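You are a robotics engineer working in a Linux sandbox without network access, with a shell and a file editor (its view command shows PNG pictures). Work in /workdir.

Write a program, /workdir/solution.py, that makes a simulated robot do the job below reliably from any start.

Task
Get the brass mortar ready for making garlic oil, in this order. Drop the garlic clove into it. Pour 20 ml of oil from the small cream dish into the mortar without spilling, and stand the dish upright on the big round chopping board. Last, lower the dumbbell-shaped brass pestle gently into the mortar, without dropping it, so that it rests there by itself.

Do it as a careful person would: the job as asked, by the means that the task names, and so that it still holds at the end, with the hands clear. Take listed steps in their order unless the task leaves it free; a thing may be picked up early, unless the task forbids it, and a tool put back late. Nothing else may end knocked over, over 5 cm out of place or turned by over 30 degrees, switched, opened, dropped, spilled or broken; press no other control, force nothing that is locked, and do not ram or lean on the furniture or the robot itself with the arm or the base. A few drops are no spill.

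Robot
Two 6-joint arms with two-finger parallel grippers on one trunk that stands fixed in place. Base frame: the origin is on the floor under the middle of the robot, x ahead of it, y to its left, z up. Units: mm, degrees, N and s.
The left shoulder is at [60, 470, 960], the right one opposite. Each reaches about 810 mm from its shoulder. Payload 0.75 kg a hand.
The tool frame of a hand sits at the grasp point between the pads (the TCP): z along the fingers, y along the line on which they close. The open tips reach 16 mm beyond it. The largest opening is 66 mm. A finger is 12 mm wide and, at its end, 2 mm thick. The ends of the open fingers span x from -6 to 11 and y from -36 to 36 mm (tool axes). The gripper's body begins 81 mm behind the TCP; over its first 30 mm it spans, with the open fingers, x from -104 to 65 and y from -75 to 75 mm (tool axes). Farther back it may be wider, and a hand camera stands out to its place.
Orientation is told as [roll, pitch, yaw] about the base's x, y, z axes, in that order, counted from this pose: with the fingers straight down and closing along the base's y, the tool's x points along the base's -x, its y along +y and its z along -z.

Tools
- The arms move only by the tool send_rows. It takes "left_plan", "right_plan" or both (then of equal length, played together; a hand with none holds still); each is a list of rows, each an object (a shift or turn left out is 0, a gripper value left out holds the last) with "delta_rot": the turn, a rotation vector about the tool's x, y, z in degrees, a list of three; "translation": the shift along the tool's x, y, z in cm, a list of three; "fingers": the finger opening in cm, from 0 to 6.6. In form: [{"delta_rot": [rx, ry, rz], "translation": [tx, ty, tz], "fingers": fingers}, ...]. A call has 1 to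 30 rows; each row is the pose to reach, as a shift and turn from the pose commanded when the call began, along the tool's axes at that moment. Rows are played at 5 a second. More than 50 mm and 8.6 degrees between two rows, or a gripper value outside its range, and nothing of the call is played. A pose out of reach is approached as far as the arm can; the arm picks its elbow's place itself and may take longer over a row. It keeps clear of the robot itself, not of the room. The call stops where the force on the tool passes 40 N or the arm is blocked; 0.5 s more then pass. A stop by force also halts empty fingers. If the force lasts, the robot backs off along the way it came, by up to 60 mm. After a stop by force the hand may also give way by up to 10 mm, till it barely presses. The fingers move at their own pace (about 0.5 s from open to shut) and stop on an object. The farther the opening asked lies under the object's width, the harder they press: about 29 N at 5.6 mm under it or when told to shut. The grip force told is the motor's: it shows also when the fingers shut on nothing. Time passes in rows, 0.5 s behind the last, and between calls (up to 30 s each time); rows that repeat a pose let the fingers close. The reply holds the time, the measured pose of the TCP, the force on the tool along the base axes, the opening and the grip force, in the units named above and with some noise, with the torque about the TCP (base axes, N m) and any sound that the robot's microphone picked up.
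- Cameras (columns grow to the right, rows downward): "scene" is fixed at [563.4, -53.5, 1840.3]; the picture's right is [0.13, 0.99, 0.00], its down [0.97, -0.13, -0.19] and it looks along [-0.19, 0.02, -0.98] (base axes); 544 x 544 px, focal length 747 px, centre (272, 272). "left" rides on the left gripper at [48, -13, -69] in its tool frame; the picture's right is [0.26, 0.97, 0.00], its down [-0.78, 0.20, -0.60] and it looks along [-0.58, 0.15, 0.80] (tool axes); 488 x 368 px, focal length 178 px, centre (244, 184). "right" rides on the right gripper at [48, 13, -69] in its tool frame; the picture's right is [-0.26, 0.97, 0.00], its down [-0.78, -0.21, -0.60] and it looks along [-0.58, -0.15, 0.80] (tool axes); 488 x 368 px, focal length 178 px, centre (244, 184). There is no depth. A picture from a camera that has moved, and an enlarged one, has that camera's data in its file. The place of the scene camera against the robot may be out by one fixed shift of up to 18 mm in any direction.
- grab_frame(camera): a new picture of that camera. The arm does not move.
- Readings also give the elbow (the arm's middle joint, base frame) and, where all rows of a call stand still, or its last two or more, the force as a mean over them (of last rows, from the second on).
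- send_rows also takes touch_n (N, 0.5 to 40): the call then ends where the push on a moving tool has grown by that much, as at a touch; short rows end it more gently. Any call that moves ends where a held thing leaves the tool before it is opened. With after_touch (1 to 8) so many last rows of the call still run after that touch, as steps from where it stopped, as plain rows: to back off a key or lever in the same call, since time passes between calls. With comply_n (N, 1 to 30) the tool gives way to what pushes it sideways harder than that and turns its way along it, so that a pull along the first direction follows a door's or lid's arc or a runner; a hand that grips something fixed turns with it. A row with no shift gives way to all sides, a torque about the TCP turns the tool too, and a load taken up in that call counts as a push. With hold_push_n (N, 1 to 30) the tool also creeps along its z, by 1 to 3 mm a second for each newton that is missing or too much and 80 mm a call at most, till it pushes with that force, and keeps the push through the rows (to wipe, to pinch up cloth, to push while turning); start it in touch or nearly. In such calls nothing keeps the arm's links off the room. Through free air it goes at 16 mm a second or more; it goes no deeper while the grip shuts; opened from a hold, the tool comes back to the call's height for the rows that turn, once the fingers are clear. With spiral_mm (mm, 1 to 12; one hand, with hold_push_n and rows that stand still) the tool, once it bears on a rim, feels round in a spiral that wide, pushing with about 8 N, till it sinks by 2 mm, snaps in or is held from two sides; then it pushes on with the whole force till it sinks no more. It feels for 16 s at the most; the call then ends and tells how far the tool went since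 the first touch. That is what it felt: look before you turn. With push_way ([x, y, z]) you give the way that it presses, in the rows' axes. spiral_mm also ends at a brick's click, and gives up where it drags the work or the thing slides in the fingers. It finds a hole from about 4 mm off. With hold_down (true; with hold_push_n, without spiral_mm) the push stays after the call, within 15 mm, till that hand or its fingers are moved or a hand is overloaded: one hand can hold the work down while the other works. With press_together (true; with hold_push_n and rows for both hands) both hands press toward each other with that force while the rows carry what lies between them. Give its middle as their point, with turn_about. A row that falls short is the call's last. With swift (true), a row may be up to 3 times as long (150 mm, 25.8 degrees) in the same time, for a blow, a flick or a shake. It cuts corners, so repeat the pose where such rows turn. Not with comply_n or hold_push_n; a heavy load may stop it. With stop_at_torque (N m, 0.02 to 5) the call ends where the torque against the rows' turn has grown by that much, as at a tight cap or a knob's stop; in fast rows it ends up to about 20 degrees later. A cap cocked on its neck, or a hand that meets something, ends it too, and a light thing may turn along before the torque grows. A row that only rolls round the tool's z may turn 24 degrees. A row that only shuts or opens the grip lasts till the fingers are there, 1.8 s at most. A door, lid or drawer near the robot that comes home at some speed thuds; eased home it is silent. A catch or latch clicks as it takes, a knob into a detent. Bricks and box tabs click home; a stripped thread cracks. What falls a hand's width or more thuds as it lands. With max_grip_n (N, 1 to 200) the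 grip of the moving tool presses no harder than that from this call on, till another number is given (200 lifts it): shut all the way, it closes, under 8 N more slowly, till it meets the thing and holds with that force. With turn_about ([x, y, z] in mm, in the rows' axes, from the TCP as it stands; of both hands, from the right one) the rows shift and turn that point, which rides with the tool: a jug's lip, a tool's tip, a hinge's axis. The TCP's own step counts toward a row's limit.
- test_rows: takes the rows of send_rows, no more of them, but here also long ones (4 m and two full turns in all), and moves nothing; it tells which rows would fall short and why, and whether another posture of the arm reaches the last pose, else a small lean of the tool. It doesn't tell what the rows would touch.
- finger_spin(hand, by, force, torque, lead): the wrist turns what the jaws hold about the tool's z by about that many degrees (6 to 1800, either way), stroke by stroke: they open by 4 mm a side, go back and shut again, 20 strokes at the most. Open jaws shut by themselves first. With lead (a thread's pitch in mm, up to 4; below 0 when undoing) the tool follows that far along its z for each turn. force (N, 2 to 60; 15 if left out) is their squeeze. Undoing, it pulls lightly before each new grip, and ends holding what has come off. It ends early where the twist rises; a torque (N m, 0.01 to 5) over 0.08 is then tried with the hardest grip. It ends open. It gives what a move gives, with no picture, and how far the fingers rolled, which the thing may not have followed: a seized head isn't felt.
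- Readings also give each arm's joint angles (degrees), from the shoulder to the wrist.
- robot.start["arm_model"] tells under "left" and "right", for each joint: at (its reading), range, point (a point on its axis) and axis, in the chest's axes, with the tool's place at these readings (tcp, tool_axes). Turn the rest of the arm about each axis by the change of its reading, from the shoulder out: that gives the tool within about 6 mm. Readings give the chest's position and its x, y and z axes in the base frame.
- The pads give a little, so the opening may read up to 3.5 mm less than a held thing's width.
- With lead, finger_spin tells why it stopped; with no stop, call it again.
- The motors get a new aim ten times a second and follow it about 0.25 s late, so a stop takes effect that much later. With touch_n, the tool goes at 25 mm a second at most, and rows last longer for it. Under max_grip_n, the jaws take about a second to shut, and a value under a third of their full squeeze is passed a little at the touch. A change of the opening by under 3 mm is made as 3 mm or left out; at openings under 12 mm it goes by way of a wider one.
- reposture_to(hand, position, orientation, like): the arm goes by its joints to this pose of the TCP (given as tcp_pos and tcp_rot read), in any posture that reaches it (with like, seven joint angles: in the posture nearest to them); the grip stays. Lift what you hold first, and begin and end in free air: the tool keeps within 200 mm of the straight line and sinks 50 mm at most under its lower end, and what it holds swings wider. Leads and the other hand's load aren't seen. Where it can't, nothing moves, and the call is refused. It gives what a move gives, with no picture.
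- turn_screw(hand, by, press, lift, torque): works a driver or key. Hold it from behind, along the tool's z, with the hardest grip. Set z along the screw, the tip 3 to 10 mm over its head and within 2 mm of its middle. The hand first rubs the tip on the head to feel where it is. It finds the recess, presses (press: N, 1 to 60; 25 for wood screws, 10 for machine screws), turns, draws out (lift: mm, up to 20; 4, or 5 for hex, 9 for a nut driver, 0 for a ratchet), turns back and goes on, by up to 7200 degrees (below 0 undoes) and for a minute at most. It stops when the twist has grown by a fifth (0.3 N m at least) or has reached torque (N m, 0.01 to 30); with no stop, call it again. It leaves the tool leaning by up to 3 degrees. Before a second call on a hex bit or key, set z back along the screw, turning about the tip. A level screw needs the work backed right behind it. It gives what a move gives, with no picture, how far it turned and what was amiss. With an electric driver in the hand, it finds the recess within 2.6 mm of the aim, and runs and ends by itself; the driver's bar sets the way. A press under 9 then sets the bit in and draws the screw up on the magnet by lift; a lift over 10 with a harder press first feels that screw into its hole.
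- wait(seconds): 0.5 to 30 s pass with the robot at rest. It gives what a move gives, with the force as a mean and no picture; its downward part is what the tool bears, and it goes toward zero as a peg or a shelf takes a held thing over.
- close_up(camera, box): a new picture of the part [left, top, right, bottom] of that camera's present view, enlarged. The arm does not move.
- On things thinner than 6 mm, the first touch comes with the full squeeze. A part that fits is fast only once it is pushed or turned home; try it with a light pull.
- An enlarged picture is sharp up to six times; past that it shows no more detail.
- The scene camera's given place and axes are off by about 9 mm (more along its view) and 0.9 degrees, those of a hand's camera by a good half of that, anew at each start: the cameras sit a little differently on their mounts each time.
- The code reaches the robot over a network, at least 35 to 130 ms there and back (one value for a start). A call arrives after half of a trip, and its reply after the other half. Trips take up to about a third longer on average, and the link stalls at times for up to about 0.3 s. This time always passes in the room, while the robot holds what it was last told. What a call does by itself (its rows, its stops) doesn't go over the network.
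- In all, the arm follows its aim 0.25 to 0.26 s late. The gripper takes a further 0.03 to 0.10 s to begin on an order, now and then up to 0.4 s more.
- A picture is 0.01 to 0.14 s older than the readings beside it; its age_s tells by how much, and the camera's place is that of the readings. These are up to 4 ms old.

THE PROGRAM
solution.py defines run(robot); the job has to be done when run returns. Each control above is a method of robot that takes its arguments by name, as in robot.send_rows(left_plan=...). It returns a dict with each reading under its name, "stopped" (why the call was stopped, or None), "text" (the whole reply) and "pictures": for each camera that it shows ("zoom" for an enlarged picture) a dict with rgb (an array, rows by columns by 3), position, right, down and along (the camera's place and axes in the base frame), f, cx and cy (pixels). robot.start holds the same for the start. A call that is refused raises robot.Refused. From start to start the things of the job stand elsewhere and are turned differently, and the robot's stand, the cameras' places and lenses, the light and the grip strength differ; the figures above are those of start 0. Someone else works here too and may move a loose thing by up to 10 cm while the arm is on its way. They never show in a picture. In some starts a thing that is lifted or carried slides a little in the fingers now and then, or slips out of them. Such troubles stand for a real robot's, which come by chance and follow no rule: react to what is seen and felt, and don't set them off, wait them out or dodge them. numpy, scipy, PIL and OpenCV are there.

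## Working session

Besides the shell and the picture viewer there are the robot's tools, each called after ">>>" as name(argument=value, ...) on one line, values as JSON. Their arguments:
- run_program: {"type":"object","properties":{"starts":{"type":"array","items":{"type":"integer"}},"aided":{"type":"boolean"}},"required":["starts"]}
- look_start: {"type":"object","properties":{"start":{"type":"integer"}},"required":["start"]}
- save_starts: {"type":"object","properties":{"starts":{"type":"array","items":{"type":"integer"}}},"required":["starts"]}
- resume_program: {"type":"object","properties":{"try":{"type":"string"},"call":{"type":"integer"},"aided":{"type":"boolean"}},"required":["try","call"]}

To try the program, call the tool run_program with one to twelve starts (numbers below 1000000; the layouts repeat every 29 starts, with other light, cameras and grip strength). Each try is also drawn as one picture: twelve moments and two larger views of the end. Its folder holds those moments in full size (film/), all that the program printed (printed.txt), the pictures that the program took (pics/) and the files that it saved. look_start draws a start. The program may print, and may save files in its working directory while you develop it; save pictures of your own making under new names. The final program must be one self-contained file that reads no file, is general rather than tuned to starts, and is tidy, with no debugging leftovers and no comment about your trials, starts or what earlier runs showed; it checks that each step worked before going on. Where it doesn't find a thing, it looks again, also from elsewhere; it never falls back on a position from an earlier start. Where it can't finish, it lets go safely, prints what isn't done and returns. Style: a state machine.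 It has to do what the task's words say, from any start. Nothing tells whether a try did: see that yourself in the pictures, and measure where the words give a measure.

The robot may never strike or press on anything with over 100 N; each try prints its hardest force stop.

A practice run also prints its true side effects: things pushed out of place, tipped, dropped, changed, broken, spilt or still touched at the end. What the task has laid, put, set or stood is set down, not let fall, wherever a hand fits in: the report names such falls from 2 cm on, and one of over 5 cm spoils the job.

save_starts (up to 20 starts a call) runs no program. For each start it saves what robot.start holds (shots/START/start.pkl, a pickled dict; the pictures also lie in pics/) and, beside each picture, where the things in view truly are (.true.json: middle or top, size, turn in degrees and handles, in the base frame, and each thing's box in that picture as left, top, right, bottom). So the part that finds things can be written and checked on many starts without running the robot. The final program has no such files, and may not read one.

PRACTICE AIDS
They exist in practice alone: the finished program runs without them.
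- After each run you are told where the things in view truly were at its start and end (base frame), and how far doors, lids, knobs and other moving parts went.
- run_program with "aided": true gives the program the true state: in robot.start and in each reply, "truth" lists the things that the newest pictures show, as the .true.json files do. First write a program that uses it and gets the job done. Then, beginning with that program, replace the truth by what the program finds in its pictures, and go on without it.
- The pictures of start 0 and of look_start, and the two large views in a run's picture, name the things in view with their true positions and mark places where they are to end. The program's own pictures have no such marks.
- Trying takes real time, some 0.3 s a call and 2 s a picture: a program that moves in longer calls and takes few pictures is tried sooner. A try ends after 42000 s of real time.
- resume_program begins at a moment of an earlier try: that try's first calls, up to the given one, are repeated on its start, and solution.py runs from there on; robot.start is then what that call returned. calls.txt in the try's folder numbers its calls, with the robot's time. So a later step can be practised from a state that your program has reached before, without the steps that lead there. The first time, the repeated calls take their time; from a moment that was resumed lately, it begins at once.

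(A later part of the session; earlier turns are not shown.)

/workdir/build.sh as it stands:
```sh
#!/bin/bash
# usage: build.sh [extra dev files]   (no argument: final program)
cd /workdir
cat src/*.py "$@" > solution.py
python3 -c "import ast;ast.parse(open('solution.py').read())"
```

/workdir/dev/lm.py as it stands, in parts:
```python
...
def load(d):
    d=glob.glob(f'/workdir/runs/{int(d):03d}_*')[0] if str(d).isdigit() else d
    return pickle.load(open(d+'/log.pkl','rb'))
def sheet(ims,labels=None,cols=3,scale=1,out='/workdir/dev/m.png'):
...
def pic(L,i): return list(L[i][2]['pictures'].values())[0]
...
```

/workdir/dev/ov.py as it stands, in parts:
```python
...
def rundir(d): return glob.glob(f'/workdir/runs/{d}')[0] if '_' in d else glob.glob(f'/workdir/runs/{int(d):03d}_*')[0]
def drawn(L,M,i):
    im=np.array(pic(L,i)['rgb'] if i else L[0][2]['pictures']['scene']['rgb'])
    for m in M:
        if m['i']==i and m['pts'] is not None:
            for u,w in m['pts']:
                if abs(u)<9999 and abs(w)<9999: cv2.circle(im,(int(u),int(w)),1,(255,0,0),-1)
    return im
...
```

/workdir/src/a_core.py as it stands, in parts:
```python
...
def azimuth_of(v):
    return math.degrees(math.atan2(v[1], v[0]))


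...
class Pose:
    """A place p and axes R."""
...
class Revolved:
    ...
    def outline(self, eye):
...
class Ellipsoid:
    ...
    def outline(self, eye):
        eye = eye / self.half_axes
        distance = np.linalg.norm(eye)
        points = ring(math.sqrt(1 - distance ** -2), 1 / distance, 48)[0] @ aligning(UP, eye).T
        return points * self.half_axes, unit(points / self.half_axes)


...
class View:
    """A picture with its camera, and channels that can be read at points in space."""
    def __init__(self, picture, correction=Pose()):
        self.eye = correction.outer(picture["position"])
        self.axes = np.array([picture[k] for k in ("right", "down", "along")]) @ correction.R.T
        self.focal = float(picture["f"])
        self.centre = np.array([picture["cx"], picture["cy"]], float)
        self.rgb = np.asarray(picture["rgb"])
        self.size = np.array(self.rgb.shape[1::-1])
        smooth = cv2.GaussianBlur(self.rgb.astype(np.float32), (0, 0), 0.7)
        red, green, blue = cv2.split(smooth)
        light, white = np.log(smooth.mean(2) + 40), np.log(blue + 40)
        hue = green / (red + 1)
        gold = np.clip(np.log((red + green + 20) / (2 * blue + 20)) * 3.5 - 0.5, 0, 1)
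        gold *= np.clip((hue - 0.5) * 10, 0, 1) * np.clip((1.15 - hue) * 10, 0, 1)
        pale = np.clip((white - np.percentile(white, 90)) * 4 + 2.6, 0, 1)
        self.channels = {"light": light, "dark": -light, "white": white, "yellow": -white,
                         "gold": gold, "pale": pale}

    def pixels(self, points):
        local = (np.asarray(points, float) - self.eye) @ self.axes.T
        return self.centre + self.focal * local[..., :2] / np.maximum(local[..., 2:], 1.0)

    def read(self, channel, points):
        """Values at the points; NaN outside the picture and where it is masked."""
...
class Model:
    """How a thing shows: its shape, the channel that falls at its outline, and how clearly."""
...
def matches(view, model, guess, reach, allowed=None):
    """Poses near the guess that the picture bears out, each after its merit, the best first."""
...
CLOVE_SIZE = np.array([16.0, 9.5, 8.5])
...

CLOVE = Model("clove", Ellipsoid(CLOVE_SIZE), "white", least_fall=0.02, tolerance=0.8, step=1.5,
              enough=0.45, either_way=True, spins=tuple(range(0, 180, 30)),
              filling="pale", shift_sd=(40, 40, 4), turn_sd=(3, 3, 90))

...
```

```bash
cd /workdir && cat src/b_arm.py
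```

```text
# -------------------------------------------------------------------------------------- arms

FULL_OPENING = 66.0
FINGER_MIDDLE = np.array([3.0, 0.0, 0.0])
ROW_TIME = 0.2
HAND_BODY = np.vstack([grid([-40, 0, 40], steps(75, 25), [-81, -111]),
                       grid([-104, -72], steps(30, 30), [-81, -111]),
                       grid([65], steps(30, 30), [-60, -90]),
                       grid([-35, 35], [-35, 35], [-150, -200])])


class Setback(Exception):
    """A step did not come off; it may be tried again."""


def enlarged(robot, camera, view, points, margin=1.25):
    """A new, enlarged picture of the part of a camera's view that holds the points."""
    pixels = np.clip(view.pixels(points), 0, view.size)
    low, high = pixels.min(0), pixels.max(0)
    half = np.clip(np.max((high - low) * margin / view.size), 1 / 6, 1) * view.size / 2
    middle = np.clip((low + high) / 2, half, view.size - half)
    box = [int(value) for value in np.concatenate([middle - half, middle + half])]
    return robot.close_up(camera=camera, box=box)["pictures"]["zoom"]


class SceneCamera:
    def __init__(self, robot):
        self.robot = robot
        self.lens = View(robot.start["pictures"]["scene"])

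    def view(self, points=None, margin=1.25):
        if points is None:
            return View(self.robot.grab_frame(camera="scene")["pictures"]["scene"])
        return View(enlarged(self.robot, "scene", self.lens, points, margin))


class Arm:
    """One arm with its camera. Poses are those read, set level by what the camera has seen."""

    def __init__(self, robot, side):
        self.robot, self.side = robot, side
        model = robot.start["arm_model"][side]
        shoulder, elbow, wrist = (np.array(model["point"][k]) for k in (1, 3, 5))
        self.shoulder = shoulder + robot.start["chest position"]
        self.upper_arm, self.forearm, self.hand = np.linalg.norm(
            [elbow - shoulder, wrist - elbow, model["tcp"] - wrist], axis=1)
        self.levelling = np.eye(3)
        self.camera_shift = np.zeros(3)
        self.camera_trust = 0.0
        self.note(robot.start)
        self.home = self.pose
        self.lens = View(robot.start["pictures"][side], self.pose.inverse())

    def note(self, reply):
        def reading(name):
            return reply[f"{self.side}_{name}"]
        axes = Rotation.from_euler("xyz", reading("tcp_rot"), degrees=True).as_matrix() @ FINGERS_DOWN
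        self.read = Pose(reading("tcp_pos"), axes)
        self.opening = reading("opening")
        self.stopped = reply["stopped"]

    @property
    def pose(self):
        return Pose(self.read.p, self.levelling @ self.read.R)

    def bearing(self, point):
        return azimuth_of(point - self.shoulder)

    def ease(self, pose):
        """Degrees to spare before the arm is stretched out or a wrist joint gets awkward."""
        span = pose.p - self.hand * pose.axis - self.shoulder
        length = np.linalg.norm(span)
        cosine = (self.upper_arm ** 2 + length ** 2 - self.forearm ** 2) / (2 * self.upper_arm * length)
        if cosine >= 1:
            return self.upper_arm + self.forearm - length - 20
        fold = math.degrees(math.acos(cosine))
        hinge = unit(np.cross(UP, span))
        forearm = unit(span - self.upper_arm * (turn(-hinge * fold) @ unit(span)))
        wrist_hinge = unit(np.cross(forearm, pose.axis))
        bend = angle_between(forearm, pose.axis)
        return min(2 * fold - 20, bend - 12, 115 - bend, 100 - angle_between(hinge, wrist_hinge),
                   (160 - angle_between(wrist_hinge, pose.R[:, 1])) / 2)

    def play(self, path, fingers=None, **options):
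        """Runs through the poses, five a second; tells whether it got to the end."""
        for first in range(0, len(path), 30):
            origin = path[first - 1] if first else self.pose
            rows = [{"translation": ((pose.p - origin.p) @ self.read.R / 10).tolist(),
                     "delta_rot": turn_vector(origin.R.T @ pose.R).tolist()}
                    for pose in path[first:first + 30]]
            if fingers is not None:
                rows[0]["fingers"] = fingers / 10
            self.note(self.robot.send_rows(**{f"{self.side}_plan": rows}, **options))
            if self.stopped:
                return False
        return True

    def glide(self, goal, speed=200, turn_speed=35, pivot=np.zeros(3), **options):
        """Takes a point of the tool along a straight line, starting and ending softly."""
        start, end = self.pose @ Pose(pivot), goal @ Pose(pivot)
        angle = np.linalg.norm(turn_vector(end.R @ start.R.T))
        way = np.linalg.norm(end.p - start.p) + math.radians(angle) * np.linalg.norm(pivot)
        count = max(1, math.ceil(1.5 * max(way / speed, angle / turn_speed) / ROW_TIME))
        shares = np.arange(1, count + 1) / count
        return self.play([start.toward(end, share * share * (3 - 2 * share)) @ Pose(-pivot)
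                          for share in shares], **options)

    def go(self, goal, tolerance=None, **options):
        """Moves to the goal and, given a tolerance, takes up what the soft joints leave over."""
        if self.ease(goal) < -8:
            raise Setback(f"the {self.side} arm cannot reach there")
        self.glide(goal, **options)
        for _ in range(6 if tolerance else 0):
            miss = np.linalg.norm(goal.p - self.pose.p)
            askew = np.linalg.norm(turn_vector(goal.R @ self.pose.R.T))
            if self.stopped or (miss < tolerance and askew < tolerance):
                break
            self.glide(goal, speed=60, turn_speed=15)
        if self.stopped or np.linalg.norm(goal.p - self.pose.p) > 35:
            raise Setback(f"the {self.side} hand did not get where it was sent ({self.stopped})")

    def fingers(self, opening, **options):
        self.play([self.pose] * 2, fingers=opening, **options)

    def view(self, points=None, margin=1.25):
        """A picture by the hand's camera, enlarged on the points if any, without the fingers."""
        if points is None:
            picture = self.robot.grab_frame(camera=self.side)["pictures"][self.side]
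        else:
            picture = enlarged(self.robot, self.side, self.lens,
                               self.pose.inner(points) - self.camera_shift, margin)
        view = View(picture, self.pose @ Pose(self.camera_shift) @ self.read.inverse())
        for hull in finger_hulls(self.opening):
            view.mask(self.pose.outer(hull))
        return view

    def level(self, seen):
        """Takes a thing that was seen askew to be upright; gives its pose after that."""
        correction = aligning(seen.axis, UP)
        self.levelling = correction @ self.levelling
        return seen.turned(correction, self.read.p)

    def calibrate(self):
        """Finds how the camera sits on the hand from where the open fingertips show."""
        model = Model("fingers", fingertips(self.opening), "dark", least_fall=0.08, tolerance=0.4,
                      step=1, enough=0.5, shift_sd=(40, 40, 40), turn_sd=(0.01, 0.01, 0.01))
        picture = enlarged(self.robot, self.side, self.lens, model.shape.points)
        view = View(picture, self.read.inverse())
        sight = unit(np.array([3, 0, 16]) - view.eye)
        shifts = grid(steps(9, 1), steps(9, 1), steps(21, 1.5)) @ aligning(UP, sight).T
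        start = Pose(shifts[np.argmax(likeness(view, model, Pose(), shifts))])
        fit = refine(view, model, start, (2, 1.5, 1, 1, 0.7), start)
        if fit.agreement > max(self.camera_trust, model.enough):
            self.camera_shift, self.camera_trust = -fit.pose.p, fit.agreement
```

```bash
cd /workdir && cat src/c_job.py; cat dev/trace.py; cat dev/n.sh; cat dev/lm.py
```

```text
# --------------------------------------------------------------------------------------- job

DOSE = 20.0
MOVED_AT_MOST = 140.0
STANDING_HEIGHT = {BOARD: COUNTER_TOP, MORTAR: COUNTER_TOP + BOARD_HEIGHT, PESTLE: COUNTER_TOP,
                   DISH: COUNTER_TOP + DISH_HEIGHT, CLOVE: COUNTER_TOP + BOARD_HEIGHT + CLOVE_SIZE[2]}
BULK = {BOARD: (BOARD_RADIUS, 0, BOARD_HEIGHT), MORTAR: (MORTAR_RADIUS, 0, MORTAR_HEIGHT),
        PESTLE: (PESTLE_RADIUS, 0, PESTLE_HEIGHT), DISH: (DISH_RADIUS, -DISH_HEIGHT, LIP_HEIGHT),
        CLOVE: (CLOVE_SIZE[0] + 8, -CLOVE_SIZE[2], CLOVE_SIZE[2])}


def hull_of(model, pose):
    radius, bottom, top = BULK[model]
    return pose.outer(np.vstack([ring(radius, height, 12)[0] for height in np.linspace(bottom, top, 4)]))


def clove_grip(clove, azimuth, lean):
    """Fingers on both flanks of the clove, their tips just off the surface it lies on."""
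    along = azimuth_of(clove.R[:, 0])
    axes = leaning(azimuth + wrapped(along - azimuth, 180), lean)
    return Pose(clove.p - axes @ (FINGER_MIDDLE + [0, 0, 11]), axes)


def dish_grip(dish, azimuth):
    """A pinch on the near wall, slanted a little so that the camera looks into the dish."""
    axes = leaning(azimuth, 29.5, 90) @ turn([0, 12, 0])
    return Pose(dish.p - heading(azimuth) * 45 - axes @ (FINGER_MIDDLE + [0, 0, 1.5]), axes)


def pestle_grip(pestle, azimuth, lean):
    """Fingers round the shaft, above its centre of weight and under the knob."""
    axes = leaning(azimuth, lean)
    return Pose(pestle.p + UP * 115 - axes @ (FINGER_MIDDLE + [0, 0, 3]), axes)


def tilt_that_leaves(volume):
    tilts = np.arange(60.0, 0, -1)
    left = [Oil.brimming(turn([tilt, 0, 0]) @ UP).volume for tilt in tilts]
    return float(np.interp(volume, left, tilts))


class Job:
    def __init__(self, robot):
        self.robot = robot
        self.left, self.right = Arm(robot, "left"), Arm(robot, "right")
        self.scene = SceneCamera(robot)
        self.places = {}
        self.held = None
        self.in_hand = None
        self.clove_offset = np.zeros(3)
        self.oil_at_first = None

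    # -- looking

    def spot(self, camera, model, guess, reach, allowed=None):
        """Seeks a thing in a camera's whole picture and makes sure of it in an enlarged one."""
        rough = [guess]
        if reach > 15:
            found = matches(self.masked(camera.view(), model), model, guess, reach, allowed)
            rough = [pose for merit, pose in found[:3] if merit > model.enough / 3]
        for pose in rough:
            view = self.masked(camera.view(hull_of(model, pose), 1.3), model)
            fitted = find(view, model, pose, min(reach, 12))
            if fitted:
                return fitted
        return None

    def masked(self, view, model):
        """Blanks out what would be taken for part of the model."""
        if self.held is DISH and model is not DISH:
            dish = self.right.pose @ self.in_hand
            view.mask(dish.outer(np.vstack([ring(DISH_RADIUS + 3, 2, 18)[0],
                                            ring(DISH_FOOT + 3, -DISH_HEIGHT, 18)[0]])))
        return view

    def sight(self, arm, model, reach=12):
        """Fits a thing anew by a hand's camera, seeking farther off if it has been moved."""
        for radius in (reach, MOVED_AT_MOST):
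            pose = self.spot(arm, model, self.places[model].upright(), radius)
            if pose:
                self.places[model] = pose if model is CLOVE else arm.level(pose)
                return self.places[model]
        raise Setback(f"the {model.name} is not to be seen where it was")

    # -- moving

    def clearance(self, pose, spared=()):
        """The gap between the hand's body, with its load, and the things."""
        points = pose.outer(HAND_BODY)
        if self.held:
            points = np.vstack([points, hull_of(self.held, pose @ self.in_hand)])
        gaps = [np.maximum(flat_distance(points, place.p) - BULK[model][0],
                           points[:, 2] - place.p[2] - BULK[model][2]).min()
                for model, place in self.places.items() if model is not self.held and model not in spared]
        return min(gaps + [60])

    def comfort(self, arm, *poses, spared=()):
        return min(min(arm.ease(pose), self.clearance(pose, spared) / 2) for pose in poses)

    def travel(self, arm, goal, **options):
        """Goes to the goal by the shortest of some ways round the things."""
        start = arm.pose
        back = -heading(arm.bearing(goal.p))
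        ways = [[goal]] + [[start.toward(goal, share).shifted(back * away + UP * up) for share in shares]
                           + [goal] for away, up in ((0, 40), (50, 0), (50, 40), (0, 90), (100, 0), (100, 60))
                           for shares in ((0.5,), (0.1, 0.9))]

        def merit(way):
            poses = [a.toward(b, share) for a, b in zip([start] + way, way) for share in np.arange(1, 7) / 6]
            return min(self.comfort(arm, *poses[:-1]), 14) - 0.2 * ways.index(way)

        way = max(ways, key=merit)
        for pose in way[:-1]:
            arm.go(pose, **{**options, "tolerance": None})
        arm.go(goal, **options)

    def close_in(self, arm, model, grip, stages):
        """Brings the open fingers round a thing, looking again after each stage."""
        for back, opening in stages + [(0, None)] * 2:
            goal = grip(self.places[model])
            if opening is None and np.linalg.norm(goal.p - arm.pose.p) < 2.5:
                return
            arm.go(goal.shifted(-goal.axis * back), tolerance=1.5 + back / 15, speed=70, fingers=opening)
            before = self.places[model]
            if flat_distance(self.sight(arm, model).p, before.p) > 10 + back / 3:
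                raise Setback(f"the {model.name} has moved")

    # -- states

    def survey(self):
        board = self.spot(self.scene, BOARD, Pose([550, 0, COUNTER_TOP]), 400)
        self.places[BOARD] = board
        for model in (MORTAR, DISH, PESTLE):
            guess = Pose(board.p + UP * (STANDING_HEIGHT[model] - COUNTER_TOP))
            pose = self.spot(self.scene, model, guess, 500, None if model is MORTAR else lambda P: flat_distance(P, self.places[MORTAR].p) > 80)
            if not pose: pose = Pose(ROBOT.truth['pestle']['centre'])
            if pose:
                self.places[model] = pose
        for model, pose in self.places.items():
            self.places[model] = Pose([*pose.p[:2], STANDING_HEIGHT[model]], pose.upright().R)

    def pick_clove(self):
        arm = self.left
        board = self.places[BOARD]
        azimuth = arm.bearing(board.p)
        self.travel(arm, Pose(board.p - heading(azimuth) * 130 + UP * 170, leaning(azimuth, 10)),
                    fingers=FULL_OPENING)
        arm.calibrate()
        board = self.sight(arm, BOARD, 60)
        mortar = self.places[MORTAR]
        clove = self.spot(arm, CLOVE, Pose(board.p + UP * (BOARD_HEIGHT + CLOVE_SIZE[2])), BOARD_RADIUS - 10,
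                          lambda points: flat_distance(points, mortar.p) > MORTAR_RADIUS + 15)
        self.places[CLOVE] = clove
        azimuth, lean = max(((azimuth + turned, lean) for turned in (-45, 45) for lean in (25, 15, 5)),
                            key=lambda way: min(self.comfort(arm, clove_grip(clove, *way)), 15))
        goal = clove_grip(clove, azimuth, lean)
        azimuth = azimuth_of(goal.axis)
        self.travel(arm, goal.shifted(-goal.axis * 75))
        self.sight(arm, CLOVE, 30)
        self.close_in(arm, CLOVE, lambda pose: clove_grip(pose, azimuth, lean), [(30, 50), (0, 50)])
        self.held, self.in_hand = CLOVE, arm.pose.inverse() @ self.places[CLOVE]
        arm.fingers(0, max_grip_n=7)
        arm.go(arm.pose.shifted(UP * 60), speed=80)
        if not 10 < arm.opening < 36:
            raise Setback("the clove is not in the fingers")

    def drop_clove(self):
        arm = self.left
        azimuth = arm.bearing(self.places[MORTAR].p)
        ahead = heading(azimuth)

        def release(lean):
            axes = leaning(azimuth, lean)
            return Pose(self.places[MORTAR].p + ahead * 22 + UP * (MORTAR_HEIGHT + 2) - axes @ self.in_hand.p, axes)

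        lean = max(range(30, 60, 3), key=lambda lean: min(arm.ease(release(lean)), 12,
                                                          arm.ease(release(lean).shifted(UP * 30 - ahead * 20))))
        self.travel(arm, release(lean).shifted(UP * 50 - ahead * 110))
        self.sight(arm, MORTAR, 50)
        arm.go(release(lean).shifted(UP * 30 - ahead * 30), tolerance=5)
        self.sight(arm, MORTAR)
        arm.go(release(lean), tolerance=3, speed=60)
        arm.view()
        arm.fingers(34, max_grip_n=200)
        self.held = None
        del self.places[CLOVE]
        arm.go(arm.pose.shifted(UP * 50 - ahead * 40), speed=100)
        arm.view(hull_of(MORTAR, self.places[MORTAR]))
        arm.go(Pose(arm.shoulder + [240, -120, 160], leaning(azimuth, 15)))
        self.scene.view(hull_of(MORTAR, self.places[MORTAR]), 1.6)

    def pick_dish(self):
        arm = self.right
        dish = self.places[DISH]
        bearing = arm.bearing(dish.p)
        azimuth = max(bearing + np.arange(-30, 50, 5),
                      key=lambda way: min(self.comfort(arm, dish_grip(dish, way), spared=(DISH,)), 7))
        goal = dish_grip(dish, azimuth)
        self.travel(arm, goal.shifted(UP * 40 - goal.axis * 80), fingers=FULL_OPENING)
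        arm.calibrate()
        self.sight(arm, DISH, 60)
        self.close_in(arm, DISH, lambda pose: dish_grip(pose, azimuth), [(45, FULL_OPENING), (20, 26), (0, 26)])
        dish = self.places[DISH]
        self.oil_at_first = gauge(arm.view(hull_of(DISH, dish), 1.1), dish, (15, 80)).volume
        self.held, self.in_hand = DISH, arm.pose.inverse() @ dish
        arm.fingers(0, max_grip_n=6)
        arm.fingers(0, max_grip_n=200)
        self.feel_dish()
        arm.go(self.levelled_dish().shifted(UP * 30), speed=40, turn_speed=10)
        self.feel_dish()

    def levelled_dish(self):
        return (self.right.pose @ self.in_hand).upright() @ self.in_hand.inverse()

    def feel_dish(self):
        """Looks how the dish lies in the fingers; gives the oil in it if that is clear."""
        arm = self.right
        expected = arm.pose @ self.in_hand
        view = arm.view(hull_of(DISH, expected), 1.15)
        found = [match for twist in (0, -11, 11) for match in matches(
            view, HELD_DISH, expected.turned(turn(arm.pose.axis * twist), arm.pose.p), 6)]
        merit, dish = max(found, key=lambda entry: entry[0], default=(0, None))
        if merit < HELD_DISH.enough:
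            raise Setback("the dish is not in the fingers")
        self.in_hand = arm.pose.inverse() @ dish
        oil = gauge(view, dish, (5, 80))
        if oil:
            arm.level(Pose(dish.p, aligning(UP, dish.R @ oil.up)))
        return oil

    def pouring_pose(self, azimuth, side, tilt):
        """The hand's pose with the dish tilted to one side, its lip over the mortar's middle."""
        dish = Pose(R=leaning(0, 29.5, 90)) @ self.in_hand
        dish = dish.upright()
        dish = Pose(R=turn(UP * (azimuth - azimuth_of(dish.p))) @ dish.R)
        toward = heading(azimuth + side)
        dish = dish.shifted(-toward * LIP_RADIUS).turned(turn(np.cross(UP, toward) * tilt), np.zeros(3))
        lowest = dish.outer(ring(DISH_FOOT, -DISH_HEIGHT, 36)[0])[:, 2].min()
        dish = dish.shifted(self.places[MORTAR].p + toward * 4 + UP * (MORTAR_HEIGHT + 14 - lowest))
        return dish @ self.in_hand.inverse()

    def pour(self):
        arm = self.right
        wanted = self.oil_at_first - DOSE
        steepest = tilt_that_leaves(wanted) + 3
        bearing = arm.bearing(self.places[MORTAR].p)
        way = max(itertools.product(bearing + steps(40, 5), (60, 75, 90)),
                  key=lambda way: self.comfort(arm, *[self.pouring_pose(*way, tilt) for tilt in (0, steepest)],
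                                               spared=(MORTAR,)))
        say('way',way,bearing,[arm.ease(self.pouring_pose(*way,t)) for t in(0,steepest)])
        hover = self.pouring_pose(*way, 0).shifted(UP * 22)
        arm.go(self.levelled_dish().shifted(UP * (hover.p[2] - arm.pose.p[2])), speed=60, turn_speed=15)
        self.travel(arm, hover, speed=70, turn_speed=15)
        self.feel_dish()
        self.sight(arm, MORTAR, 40)
        bias, volume = 0.0, self.oil_at_first
        for _ in range(6):
            arm.go(self.pouring_pose(*way, 0).shifted(UP * 8), tolerance=4, speed=40, turn_speed=10)
            self.feel_dish()
            self.sight(arm, MORTAR)
            excess = volume - wanted
            tilt = tilt_that_leaves(wanted + (0.35 * excess if excess > 4 else 0)) + bias
            arm.glide(self.pouring_pose(*way, tilt - 8), speed=40, turn_speed=12)
            arm.glide(self.pouring_pose(*way, tilt - 2), speed=30, turn_speed=6)
            for _ in range(5):
                reached = angle_between((arm.pose @ self.in_hand).axis, UP)
                if reached > tilt - 0.25:
                    break
                arm.glide(self.pouring_pose(*way, tilt), speed=20, turn_speed=3)
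            self.robot.wait(seconds=2)
            self.scene.view(hull_of(MORTAR, self.places[MORTAR]), 1.6)
            say('TILT',tilt,reached,ROBOT.truth.get('oil dish'))
            arm.glide(self.pouring_pose(*way, 0).shifted(UP * 15), speed=40, turn_speed=12)
            self.robot.wait(seconds=1)
            before, volume = volume, self.feel_dish().volume
            if volume < before - 1.5:
                bias = reached - tilt_that_leaves(volume)
            else:
                bias += 1.0
            say('POURED',self.oil_at_first-volume,'bias',bias)
            if volume < wanted + 1:
                return

    def set_dish(self):
        arm = self.right
        board, mortar = self.places[BOARD], self.places[MORTAR]
        dish = (arm.pose @ self.in_hand).upright()
        carried = azimuth_of(dish.p - arm.pose.p)
        spots = board.p + grid(steps(120, 15), steps(120, 15), [0])
        spots[:, 2] = mortar.p[2] + DISH_HEIGHT
        spots = spots[(flat_distance(spots, board.p) < 115) & (flat_distance(spots, mortar.p) > 135)]
        goals = [Pose(spot, turn(UP * (arm.bearing(spot) + turned - carried)) @ dish.R)
                 for spot in spots for turned in steps(30, 10)]
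        goal = max(goals, key=lambda pose: self.comfort(arm, pose @ self.in_hand.inverse(), spared=(BOARD,)))
        say('set',goal.p-mortar.p,self.comfort(arm, goal @ self.in_hand.inverse(), spared=(BOARD,)),arm.ease(goal @ self.in_hand.inverse()))
        self.travel(arm, goal.shifted(UP * 100) @ self.in_hand.inverse(), speed=70, turn_speed=15)
        self.feel_dish()
        arm.view()
        arm.go(goal.shifted(UP * 22) @ self.in_hand.inverse(), tolerance=4, speed=50, turn_speed=15)
        self.feel_dish()
        arm.view()
        self.lower(arm, 45)
        self.feel_dish()
        self.places[DISH], self.held = arm.pose @ self.in_hand, None
        arm.fingers(26)
        arm.go(arm.pose.shifted(-arm.pose.axis * 45), speed=50)
        gauge(arm.view(hull_of(DISH, self.places[DISH]), 1.1), self.sight(arm, DISH), (5, 80))
        arm.go(arm.pose.shifted(UP * 80))

    def lower(self, arm, depth):
        start = arm.pose
        arm.play([start.shifted(-UP * way) for way in np.arange(3, depth, 3)], touch_n=4)
        say('LOWERED',arm.pose.p-start.p,arm.stopped)

    def pick_pestle(self):
        arm = self.right
        pestle, mortar = self.places[PESTLE], self.places[MORTAR]
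        azimuth = arm.bearing(pestle.p)
        targets = [(pestle, azimuth)] + [(mortar.shifted(UP * height), arm.bearing(mortar.p))
                                         for height in (MORTAR_FLOOR, MORTAR_HEIGHT + 20)]
        lean = max(range(35, 66, 3), key=lambda lean: min(
            [12] + [arm.ease(pestle_grip(pose, way, lean)) for pose, way in targets]))
        goal = pestle_grip(pestle, azimuth, lean)
        self.travel(arm, goal.shifted(-goal.axis * 110), fingers=FULL_OPENING)
        arm.calibrate()
        self.sight(arm, PESTLE, 60)
        self.close_in(arm, PESTLE, lambda pose: pestle_grip(pose, azimuth, lean),
                      [(50, FULL_OPENING), (0, FULL_OPENING)])
        self.held, self.in_hand = PESTLE, arm.pose.inverse() @ self.places[PESTLE]
        arm.fingers(0, max_grip_n=6)
        arm.fingers(0, max_grip_n=200)
        arm.view()
        arm.go(arm.pose.shifted(UP * 30), speed=50)
        pose = self.spot(arm, PESTLE, arm.pose @ self.in_hand, 12)
        self.in_hand = arm.pose.inverse() @ pose

    def set_pestle(self):
        arm = self.right
        azimuth = arm.bearing(self.places[MORTAR].p)
        ahead = heading(azimuth)
        pestle = (arm.pose @ self.in_hand).upright()
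        axes = turn(UP * (azimuth - azimuth_of(arm.pose.axis))) @ pestle.R

        def over(height):
            return Pose(self.places[MORTAR].p + [-12, 10, height], axes) @ self.in_hand.inverse()

        hover = over(MORTAR_HEIGHT + 30).shifted(-ahead * 110)
        arm.go(arm.pose.shifted(UP * (hover.p[2] - arm.pose.p[2]) - heading(arm.bearing(arm.pose.p)) * 50), speed=80)
        self.travel(arm, hover, speed=90, turn_speed=20)
        self.sight(arm, MORTAR, 40)
        arm.go(over(MORTAR_HEIGHT + 20), tolerance=4, speed=70)
        arm.view()
        arm.go(over(MORTAR_FLOOR + 35), tolerance=3, speed=50)
        arm.view()
        self.lower(arm, 60)
        arm.view()
        say('pestle foot',(arm.pose@self.in_hand).p-self.places[MORTAR].p,ROBOT.truth.get('pestle'))
        self.places[PESTLE], self.held = arm.pose @ self.in_hand, None
        arm.fingers(FULL_OPENING)
        arm.view()
        arm.go(arm.pose.shifted(-ahead * 110 + UP * 30), speed=60)
        arm.view()
        self.scene.view(hull_of(MORTAR, self.places[MORTAR]), 1.6)


def run(robot):
    job = Job(robot)
    for state in (job.survey, job.pick_clove, job.drop_clove, job.pick_dish, job.pour, job.set_dish,
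                  job.pick_pestle, job.set_pestle):
        say('==',state.__name__)
        state()


# ---- development harness (not part of the final program)
import pickle as _pickle, time as _time, traceback as _tb
LOG=[]; NOTES=[]; VERBOSE=True
def say(*a):
    NOTES.append(' '.join(str(np.round(x,2).tolist()) if isinstance(x,(np.ndarray,float,np.floating)) else str(x) for x in a))
class _Rec:
    def __init__(s,r): s._r=r; s.start=r.start; s.Refused=r.Refused; LOG.append(('start',{},r.start)); s.t=0; s.truth={t['name']:t for t in r.start.get('truth',[])}
    def __getattr__(s,n):
        def f(**k):
            o=getattr(s._r,n)(**k); LOG.append((n,k,o)); s.t=o.get('time',s.t)
            s.truth.update({t['name']:t for t in o.get('truth') or []})
            if n=='send_rows':
                h='left' if 'left_plan' in k else 'right'; last=k[h+'_plan'][-1]
                say(f'   #{len(LOG)-1} {h[0]} n{len(k[h+"_plan"])} d',np.round(np.array(last.get('translation',[0,0,0]))*10,1),'->',o[h+'_tcp_pos'],o[h+'_tcp_rot'],'F',o[h+'_contact_force'],'op',o[h+'_opening'],o[h+'_gripper_force'],'q',[round(q) for i,q in enumerate(o[h+'_joint angles']) if i!=2],o['stopped'] or '','t',o['time'])
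            return o
        return f
MATCHES=[]
_matches=matches
def matches(view,model,guess,reach,*a):
    t=_time.process_time(); r=_matches(view,model,guess,reach,*a); m,p=r[0] if r else (0.,None)
    say(f' ? #{len(LOG)-1}',model.name,'reach',reach,'merit',[round(float(x[0]),2) for x in r],*(() if p is None else (p.p.round(1),'moved',(p.p-guess.p).round(1),'tilt',angle_between(p.axis,UP))),'cpu',_time.process_time()-t)
    MATCHES.append(dict(i=len(LOG)-1,name=model.name,eye=view.eye,axes=view.axes,guess=(guess.p,guess.R),reach=reach,merit=m,pose=None if p is None else (p.p,p.R),pts=None if p is None else view.pixels(view.outline(model.shape,p)[0])))
    return r
_gauge=gauge
def gauge(view,dish,*a,**k):
    o=_gauge(view,dish,*a,**k)
    say(f' ~ #{len(LOG)-1} oil',*(('unclear',) if o is None else (o.volume,'dish tilt',angle_between(dish.axis,UP),'oil tilt',angle_between(o.up,UP),'off',angle_between(dish.R@o.up,UP))))
    MATCHES.append(dict(i=len(LOG)-1,name='oil',eye=view.eye,axes=view.axes,pose=(dish.p,dish.R),volume=o and o.volume,pts=None if o is None else view.pixels(dish.outer(o.shore(dish.inner(view.eye))[0]))))
    return o
_cal=Arm.calibrate
def _calibrate(s): _cal(s); say(' cal',s.side,s.camera_shift,float(s.camera_trust))
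Arm.calibrate=_calibrate
_run=run
def run(robot):
    r=_Rec(robot); globals()['ROBOT']=r
    try: _run(r)
    except Exception: print(_tb.format_exc()); NOTES.append(_tb.format_exc())
    finally:
        _pickle.dump(LOG,open('log.pkl','wb')); _pickle.dump(MATCHES,open('matches.pkl','wb')); open('notes.txt','w').write('\n'.join(NOTES)+'\n')
#!/bin/bash
# compact notes of a run: n.sh RUNDIR [from-state]
sed -n "/== ${2:-survey}/,\$p" /workdir/runs/$1/notes.txt | sed -E 's/\.0([],])/\1/g; s/, /,/g; s/ cpu [0-9.]+//; s/^ +/ /' | cut -c1-${3:-190}
import sys,pickle,glob
import numpy as np
from PIL import Image, ImageDraw
def load(d):
    d=glob.glob(f'/workdir/runs/{int(d):03d}_*')[0] if str(d).isdigit() else d
    return pickle.load(open(d+'/log.pkl','rb'))
def sheet(ims,labels=None,cols=3,scale=1,out='/workdir/dev/m.png'):
    ims=[Image.fromarray(np.ascontiguousarray(i)).convert('RGB') for i in ims]
    if scale!=1: ims=[i.resize((int(i.width*scale),int(i.height*scale)),Image.LANCZOS) for i in ims]
    rows=[list(range(k,min(k+cols,len(ims)))) for k in range(0,len(ims),cols)]
    w=max(i.width for i in ims); H=[max(ims[j].height for j in r) for r in rows]
    m=Image.new('RGB',(w*min(cols,len(ims)),sum(H))); y=0
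    for r,h in zip(rows,H):
        for c,j in enumerate(r):
            m.paste(ims[j],(c*w,y))
            if labels: ImageDraw.Draw(m).text((c*w+3,y+3),str(labels[j]),fill=(255,0,255),font_size=16)
        y+=h
    m.save(out)
def pic(L,i): return list(L[i][2]['pictures'].values())[0]
if __name__=='__main__':
    L=load(sys.argv[1])
    if len(sys.argv)==2:
        print([(i,l[0][:5],l[1].get('camera','')) for i,l in enumerate(L) if l[2].get('pictures')])
    else:
        idx=[int(a) for a in sys.argv[4:]]
        sheet([pic(L,i)['rgb'] for i in idx],idx,int(sys.argv[2]),float(sys.argv[3]))
```

```bash
cd /workdir && ls runs; cat dev/ov.py dev/ov2.py dev/t_scene.py; python3 dev/lm.py /workdir/runs/008_start0; python3 dev/lm.py /workdir/runs/008_start1; cat runs/008_start0/calls.txt | head -40; cat shots/0/pics/*scene*.true.json | head -80
```

```text
003_start0
004_start1
005_start1
005_start13
005_start3
005_start4
005_start5
005_start7
006_start0
007_start0
007_start1
008_start0
008_start1
# usage: ov.py RUN cols scale idx...   pictures of a run with the fitted outlines
import sys,pickle,glob,cv2,numpy as np
from lm import load,pic,sheet
def rundir(d): return glob.glob(f'/workdir/runs/{d}')[0] if '_' in d else glob.glob(f'/workdir/runs/{int(d):03d}_*')[0]
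def drawn(L,M,i):
    im=np.array(pic(L,i)['rgb'] if i else L[0][2]['pictures']['scene']['rgb'])
    for m in M:
        if m['i']==i and m['pts'] is not None:
            for u,w in m['pts']:
                if abs(u)<9999 and abs(w)<9999: cv2.circle(im,(int(u),int(w)),1,(255,0,0),-1)
    return im
if __name__=='__main__':
    d=rundir(sys.argv[1]); L=load(d); M=pickle.load(open(d+'/matches.pkl','rb'))
    idx=[int(a) for a in sys.argv[4:]] or [i for i,l in enumerate(L) if l[2].get('pictures')]
    sheet([drawn(L,M,i) for i in idx],idx,int(sys.argv[2]),float(sys.argv[3]))
# usage: ov2.py NAME cols scale rundir...   all enlarged pictures in which NAME was sought
import sys,pickle
from ov import *
ims=[];lab=[]
for r in sys.argv[4:]:
    d=rundir(r); L=load(d); M=pickle.load(open(d+'/matches.pkl','rb'))
    for i in sorted({m['i'] for m in M if m['name']==sys.argv[1] and L[m['i']][1].get('camera')!='scene'}):
        ims.append(drawn(L,M,i)); lab.append(f"{r[4:]} #{i} {max(m.get('merit',0) for m in M if m['i']==i):.2f}")
sheet(ims,lab,int(sys.argv[2]),float(sys.argv[3]))
import sys,json,pickle,time; sys.path[:0]=['/workdir/dev','/workdir']
from solution import *
from multiprocessing import Pool
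def one(i):
    s=pickle.load(open(f'/workdir/shots/{i}/start.pkl','rb'))
    T={o['name']:np.array(o['centre']) for o in json.load(open(f'/workdir/shots/{i}/pics/000_scene.true.json'))['things']}
    v=View(s['pictures']['scene'])
    mb,b=matches(v,BOARD,Pose([550,0,850]),400)[0]; b=b.upright()
    off=b.p-T['chopping board']*[1,1,0]-[0,0,850]
    out=f'{i:2d} board {mb:.2f}'
    for n,m,z,reach in(('brass mortar',MORTAR,16,300),('oil dish',DISH,32.7,500),('pestle',PESTLE,0,500),('garlic clove',CLOVE,24,168)):
        r=matches(v,m,Pose(b.p+UP*z),reach)
        out+=f' | {m.name} '+' '.join(('*' if flat_distance(p.p-off,T[n])<12 else '')+f'{me:.2f}' for me,p in r[:3])
    return out
print('\n'.join(Pool(2).map(one,range(40))))
[(0, 'start', ''), (1, 'grab_', 'scene'), (2, 'close', 'scene'), (3, 'grab_', 'scene'), (4, 'close', 'scene'), (5, 'grab_', 'scene'), (6, 'close', 'scene'), (7, 'grab_', 'scene'), (8, 'close', 'scene'), (9, 'close', 'scene'), (10, 'close', 'scene'), (12, 'close', 'left'), (13, 'grab_', 'left'), (14, 'close', 'left'), (15, 'grab_', 'left'), (16, 'close', 'left'), (17, 'close', 'left'), (19, 'grab_', 'left'), (20, 'close', 'left'), (23, 'close', 'left'), (26, 'close', 'left'), (27, 'grab_', 'left'), (28, 'close', 'left')]
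[(0, 'start', ''), (1, 'grab_', 'scene'), (2, 'close', 'scene'), (3, 'grab_', 'scene'), (4, 'close', 'scene'), (5, 'grab_', 'scene'), (6, 'close', 'scene'), (7, 'grab_', 'scene'), (8, 'close', 'scene'), (10, 'close', 'left'), (11, 'grab_', 'left'), (12, 'close', 'left'), (13, 'grab_', 'left'), (14, 'close', 'left'), (16, 'grab_', 'left'), (17, 'close', 'left'), (20, 'close', 'left'), (22, 'close', 'left'), (23, 'grab_', 'left'), (24, 'close', 'left')]
1 0.1 s grab_frame
2 0.4 s close_up
3 0.5 s grab_frame
4 1.0 s close_up
5 1.1 s grab_frame
6 2.1 s close_up
7 2.2 s grab_frame
8 3.0 s close_up
9 3.0 s close_up
10 3.1 s close_up
11 5.9 s send_rows
12 5.9 s close_up
13 6.0 s grab_frame
14 6.1 s close_up
15 6.2 s grab_frame
16 6.9 s close_up
17 7.1 s close_up
18 9.3 s send_rows
19 9.4 s grab_frame
20 9.5 s close_up
21 11.3 s send_rows
22 12.1 s send_rows
23 12.1 s close_up
24 13.6 s send_rows
25 14.3 s send_rows
26 14.3 s close_up
27 14.4 s grab_frame
28 15.1 s close_up
{"time_s": 0.0, "things": [{"name": "garlic clove", "centre": [433.0, 65.0, 874.0], "size": [32.0, 19.0, 17.0], "yaw": -88.0, "tilt": 17, "foot_top_z": [863.0, 885.0], "box": [349, 282, 373, 296]}, {"name": "brass mortar", "centre": [495.0, -55.0, 905.0], "size": [124.0, 118.0, 77.0], "yaw": -90.0, "tilt": 0, "foot_top_z": [866.0, 943.0], "box": [224, 293, 328, 396]}, {"name": "oil dish", "centre": [423.0, -219.0, 867.0], "size": [94.0, 94.0, 34.0], "yaw": -95.0, "tilt": 0, "foot_top_z": [850.0, 884.0], "box": [106, 272, 178, 344]}, {"name": "chopping board", "centre": [535.0, 35.0, 858.0], "size": [356.0, 356.0, 16.0], "yaw": -90.0, "tilt": 0, "foot_top_z": [850.0, 867.0], "box": [211, 237, 487, 466]}, {"name": "pestle", "centre": [605.0, -200.0, 934.0], "size": [41.0, 41.0, 168.0], "yaw": -90.0, "tilt": 0,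 "foot_top_z": [850.0, 1018.0], "box": [141, 433, 189, 471]}, {"name": "dish rag", "centre": [429.0, -396.0, 868.0], "corners": [[469.0, -329.0, 854.0], [360.0, -304.0, 844.0], [364.0, -448.0, 826.0], [470.0, -461.0, 864.0]], "top_z": 900.0, "own_corners": [[469.0, -329.0, 854.0], [434.0, -416.0, 853.0], [364.0, -448.0, 826.0], [360.0, -304.0, 844.0]], "lies_open": 0.32, "box": [0, 268, 90, 376]}, {"name": "chilli squeeze bottle", "centre": [455.0, -498.0, 955.0], "size": [54.0, 54.0, 211.0], "yaw": -90.0, "tilt": 0, "foot_top_z": [850.0, 1061.0]}, {"name": "bag clip", "centre": [611.0, -200.0, 1473.0], "size": [80.0, 16.0, 16.0], "yaw": -90.0, "tilt": 0, "foot_top_z": [1465.0, 1481.0], "box": [0, 499, 89, 544]}]}
```

```bash
cd /workdir/dev && cat > cl1.py <<'E'
import sys,pickle,glob,cv2,numpy as np
from ov import *
ims=[];lab=[]
for r in ['008_start0','008_start1','007_start0']:
    d=rundir(r); L=load(d); M=pickle.load(open(d+'/matches.pkl','rb'))
    for i in sorted({m['i'] for m in M if m['name']=='clove' and L[m['i']][0]=='close_up'})[:4]:
        rgb=np.array(pic(L,i)['rgb']); s=cv2.GaussianBlur(rgb.astype(np.float32),(0,0),1.2)+10
        c=np.log(s[...,1])-0.6*np.log(s[...,0])-0.4*np.log(s[...,2])
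        c=np.clip((c-np.median(c))*3000+100,0,255).astype(np.uint8)
        ims+= [drawn(L,M,i),np.dstack([c]*3)]; lab+=[f'{r} {i}','']
sheet(ims[:16],lab,4,0.7)
E
python3 cl1.py
```

```text
(no output)
```

View /workdir/dev/m.png

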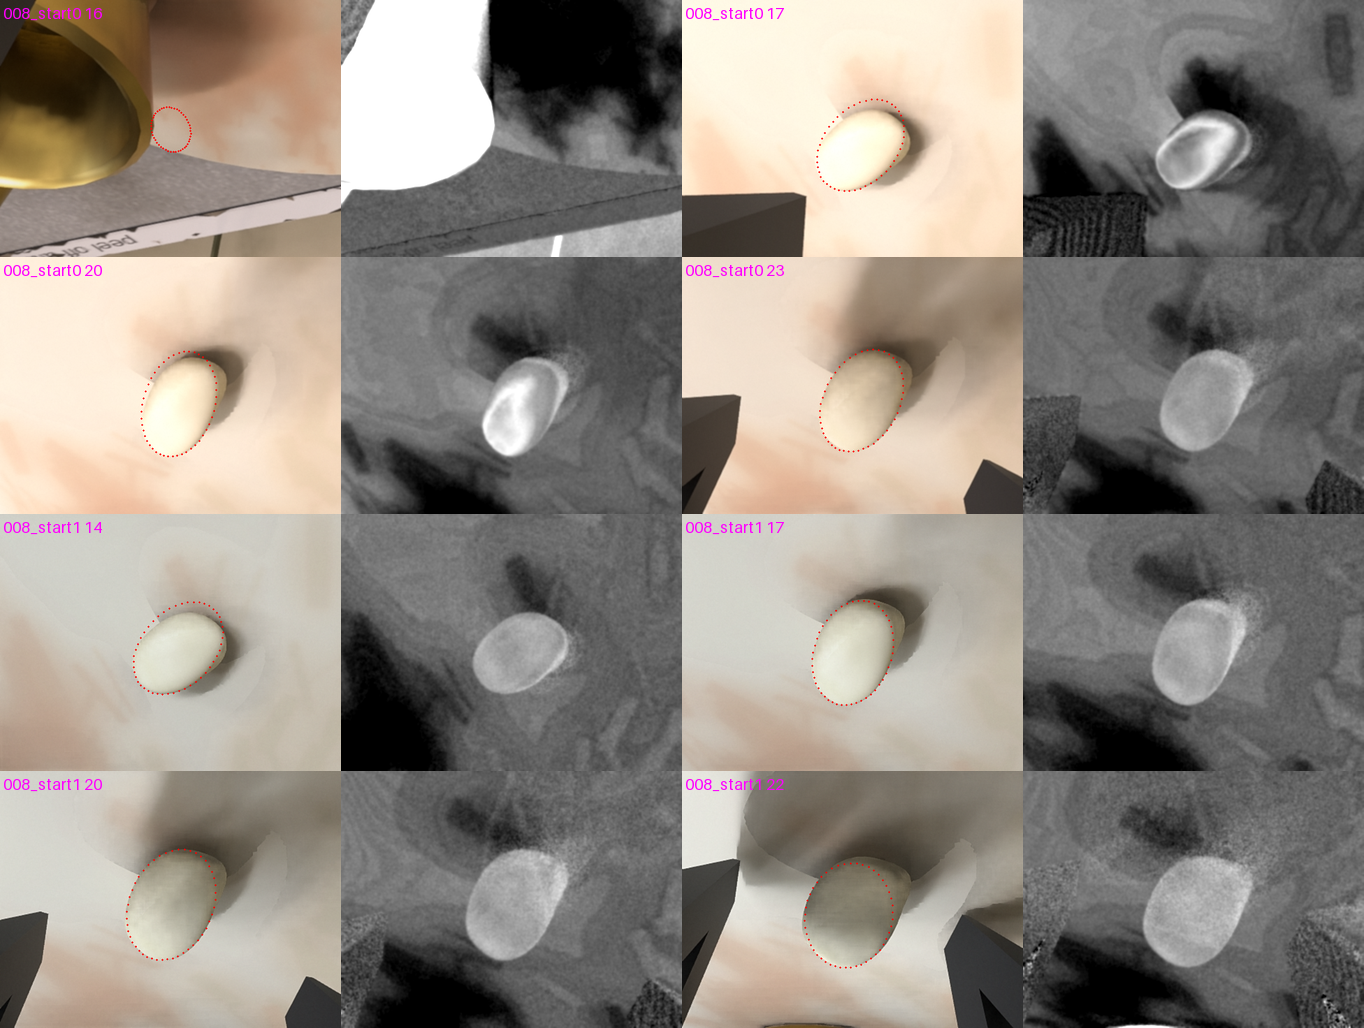

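```bash
cd /workdir && python3 - <<'E'
import re
s=open('src/a_core.py').read()
s=s.replace('''        pale = np.clip((white - np.percentile(white, 90)) * 4 + 2.6, 0, 1)
        self.channels = {"light": light, "dark": -light, "white": white, "yellow": -white,
                         "gold": gold, "pale": pale}
''','''        ivory = cv2.GaussianBlur(np.log(green + 10) - 0.6 * np.log(red + 10) - 0.4 * np.log(blue + 10),
                                 (0, 0), max(0.3, self.focal / 700))
        plain = np.clip(2.5 - 20 * np.abs(ivory), 0, 1) * np.clip(smooth.mean(2) / 20 - 1.5, 0, 1)
        self.channels = {"light": light, "dark": -light, "white": white, "yellow": -white,
                         "gold": gold, "ivory": ivory, "plain": plain}
''')
s=s.replace('''CLOVE = Model("clove", Ellipsoid(CLOVE_SIZE), "white", least_fall=0.02, tolerance=0.8, step=1.5,
              enough=0.45, either_way=True, spins=tuple(range(0, 180, 30)),
              filling="pale", shift_sd=(40, 40, 4), turn_sd=(3, 3, 90))''','''CLOVE = Model("clove", Ellipsoid(CLOVE_SIZE), "ivory", least_fall=0.004, tolerance=1.2, step=2,
              enough=0.45, spins=tuple(range(0, 180, 30)), filling="plain", shift_sd=(40, 40, 4),
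              turn_sd=(3, 3, 90))''')
open('src/a_core.py','w').write(s)
E
./build.sh; cd dev; cat > cl2.py <<'E'
import sys,pickle,glob,cv2,numpy as np,time
sys.path[:0]=['/workdir']
from ov import *
from solution import *
ims=[];lab=[]
for r in ['008_start0','008_start1','007_start0','007_start1']:
    d=rundir(r); L=load(d); M=pickle.load(open(d+'/matches.pkl','rb'))
    for m in M:
        if m['name']!='clove': continue
        i=m['i']; v=View(pic(L,i)); v.eye=m['eye']; v.axes=m['axes']
        t=time.time(); res=matches(v,CLOVE,Pose(*m['guess']),m['reach'])
        print(r,i,m['reach'],[round(x[0],2) for x in res],res and (res[0][1].p.round(1),round(azimuth_of(res[0][1].R[:,0]))),round(time.time()-t,2), np.median(v.channels['ivory']).round(3))
        im=np.array(v.rgb)
        for k,(me,p) in enumerate(res[:2]):
            for u,w in v.pixels(v.outline(CLOVE.shape,p)[0]): cv2.circle(im,(int(u),int(w)),1,[(255,0,0),(0,0,255)][k],-1)
        ims.append(im); lab.append(f'{r} {i} {res[0][0] if res else 0:.2f}')
sheet(ims[:20],lab,4,0.7)
E
python3 cl2.py; python3 t_scene.py | sed 's/.*| clove/clove/' | paste - - - -
```

```text
008_start0 15 168.0 [np.float64(0.82), np.float64(0.29)] (array([430.3,  63.3, 878.2]), 87) 0.45 -0.025
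008_start0 16 12 [np.float64(0.07), np.float64(0.04)] (array([607.7, -91.7, 878.8]), -175) 0.05 -0.031
008_start0 17 12 [np.float64(0.92)] (array([429.8,  63.6, 878.7]), 92) 0.05 0.001
008_start0 19 30 [np.float64(0.97)] (array([432.7,  63.6, 878.9]), -88) 0.06 -0.019
008_start0 20 12 [np.float64(0.92)] (array([432.8,  63.1, 878.8]), -84) 0.05 -0.013
008_start0 23 12 [np.float64(0.9)] (array([432.7,  62.4, 878. ]), 100) 0.06 -0.015
008_start0 26 12 [np.float64(0.87)] (array([432.8,  62.3, 877.5]), -78) 0.06 -0.019
008_start0 27 140.0 [np.float64(0.91), np.float64(0.37), np.float64(0.18)] (array([432.8,  63.1, 877.6]), -81) 0.33 -0.017
008_start0 28 12 [np.float64(0.15)] (array([432.4, -71.3, 875.8]), -62) 0.05 -0.015
008_start1 13 168.0 [np.float64(0.86), np.float64(0.37), np.float64(0.32)] (array([483.5, 118.2, 879.6]), 93) 0.42 0.008
008_start1 14 12 [np.float64(0.91)] (array([483.8, 118.7, 878.5]), -84) 0.05 0.009
008_start1 16 30 [np.float64(0.89)] (array([486.5, 117.9, 879.5]), 100) 0.06 0.008
008_start1 17 12 [np.float64(0.74)] (array([487.2, 116.7, 877.6]), -85) 0.05 0.007
008_start1 20 12 [np.float64(0.79)] (array([486.9, 116. , 878.1]), -73) 0.05 0.008
008_start1 22 12 [np.float64(0.85)] (array([485.7, 117.9, 879.6]), -72) 0.05 0.007
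008_start1 23 140.0 [np.float64(0.96)] (array([485.7, 118.4, 879.4]), 103) 0.33 0.01
008_start1 24 12 [np.float64(0.13), np.float64(0.01)] (array([375.9,  65.9, 878.3]), -145) 0.05 -0.004
007_start0 13 168.0 [np.float64(0.92), np.float64(0.33)] (array([428.6,  60.5, 877.3]), 102) 0.43 -0.025
007_start0 14 12 [np.float64(0.82)] (array([429.7,  63.7, 878.6]), 91) 0.05 0.004
007_start1 15 168.0 [np.float64(0.9), np.float64(0.29)] (array([484.1, 118.8, 878.6]), 95) 0.42 0.008
007_start1 16 12 [np.float64(0.0)] (array([676.8, -49. , 878.9]), 108) 0.05 0.002
clove *0.70 0.50	clove *0.77 0.32 0.30	clove *0.54 0.36 0.28	clove *0.85 0.28
clove *0.85 0.33	clove *0.83 0.38 0.22	clove *0.69 0.33 0.22	clove *0.76 0.29 0.24
clove *0.78 0.26 0.21	clove *0.72 0.42 0.36	clove *0.84 0.38	clove *0.69 0.32 0.29
clove *0.73 0.33 0.30	clove 0.43 0.36 0.31	clove *0.71 0.41 0.33	clove *0.81 0.38 0.32
clove *0.68 0.37	clove *0.77 0.27	clove *0.81 0.30 0.25	clove *0.59 0.38 0.36
clove *0.77 0.36 0.27	clove *0.79 0.32	clove *0.44 0.39 0.36	clove *0.81 0.29 0.27
clove *0.91 0.32	clove *0.86 0.27	clove *0.77 0.31 0.24	clove *0.86 0.29
clove *0.77 0.34	clove *0.60 0.38 0.34	clove *0.88 0.63 0.39	clove *0.81 0.31
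clove *0.70 0.33 0.30	clove *0.60 0.58	clove *0.74 0.31 0.25	clove *0.67 0.40
clove *0.83 0.28 0.27	clove *0.67 0.36 0.33	clove *0.71 0.40	clove *0.70 0.37 0.33
```

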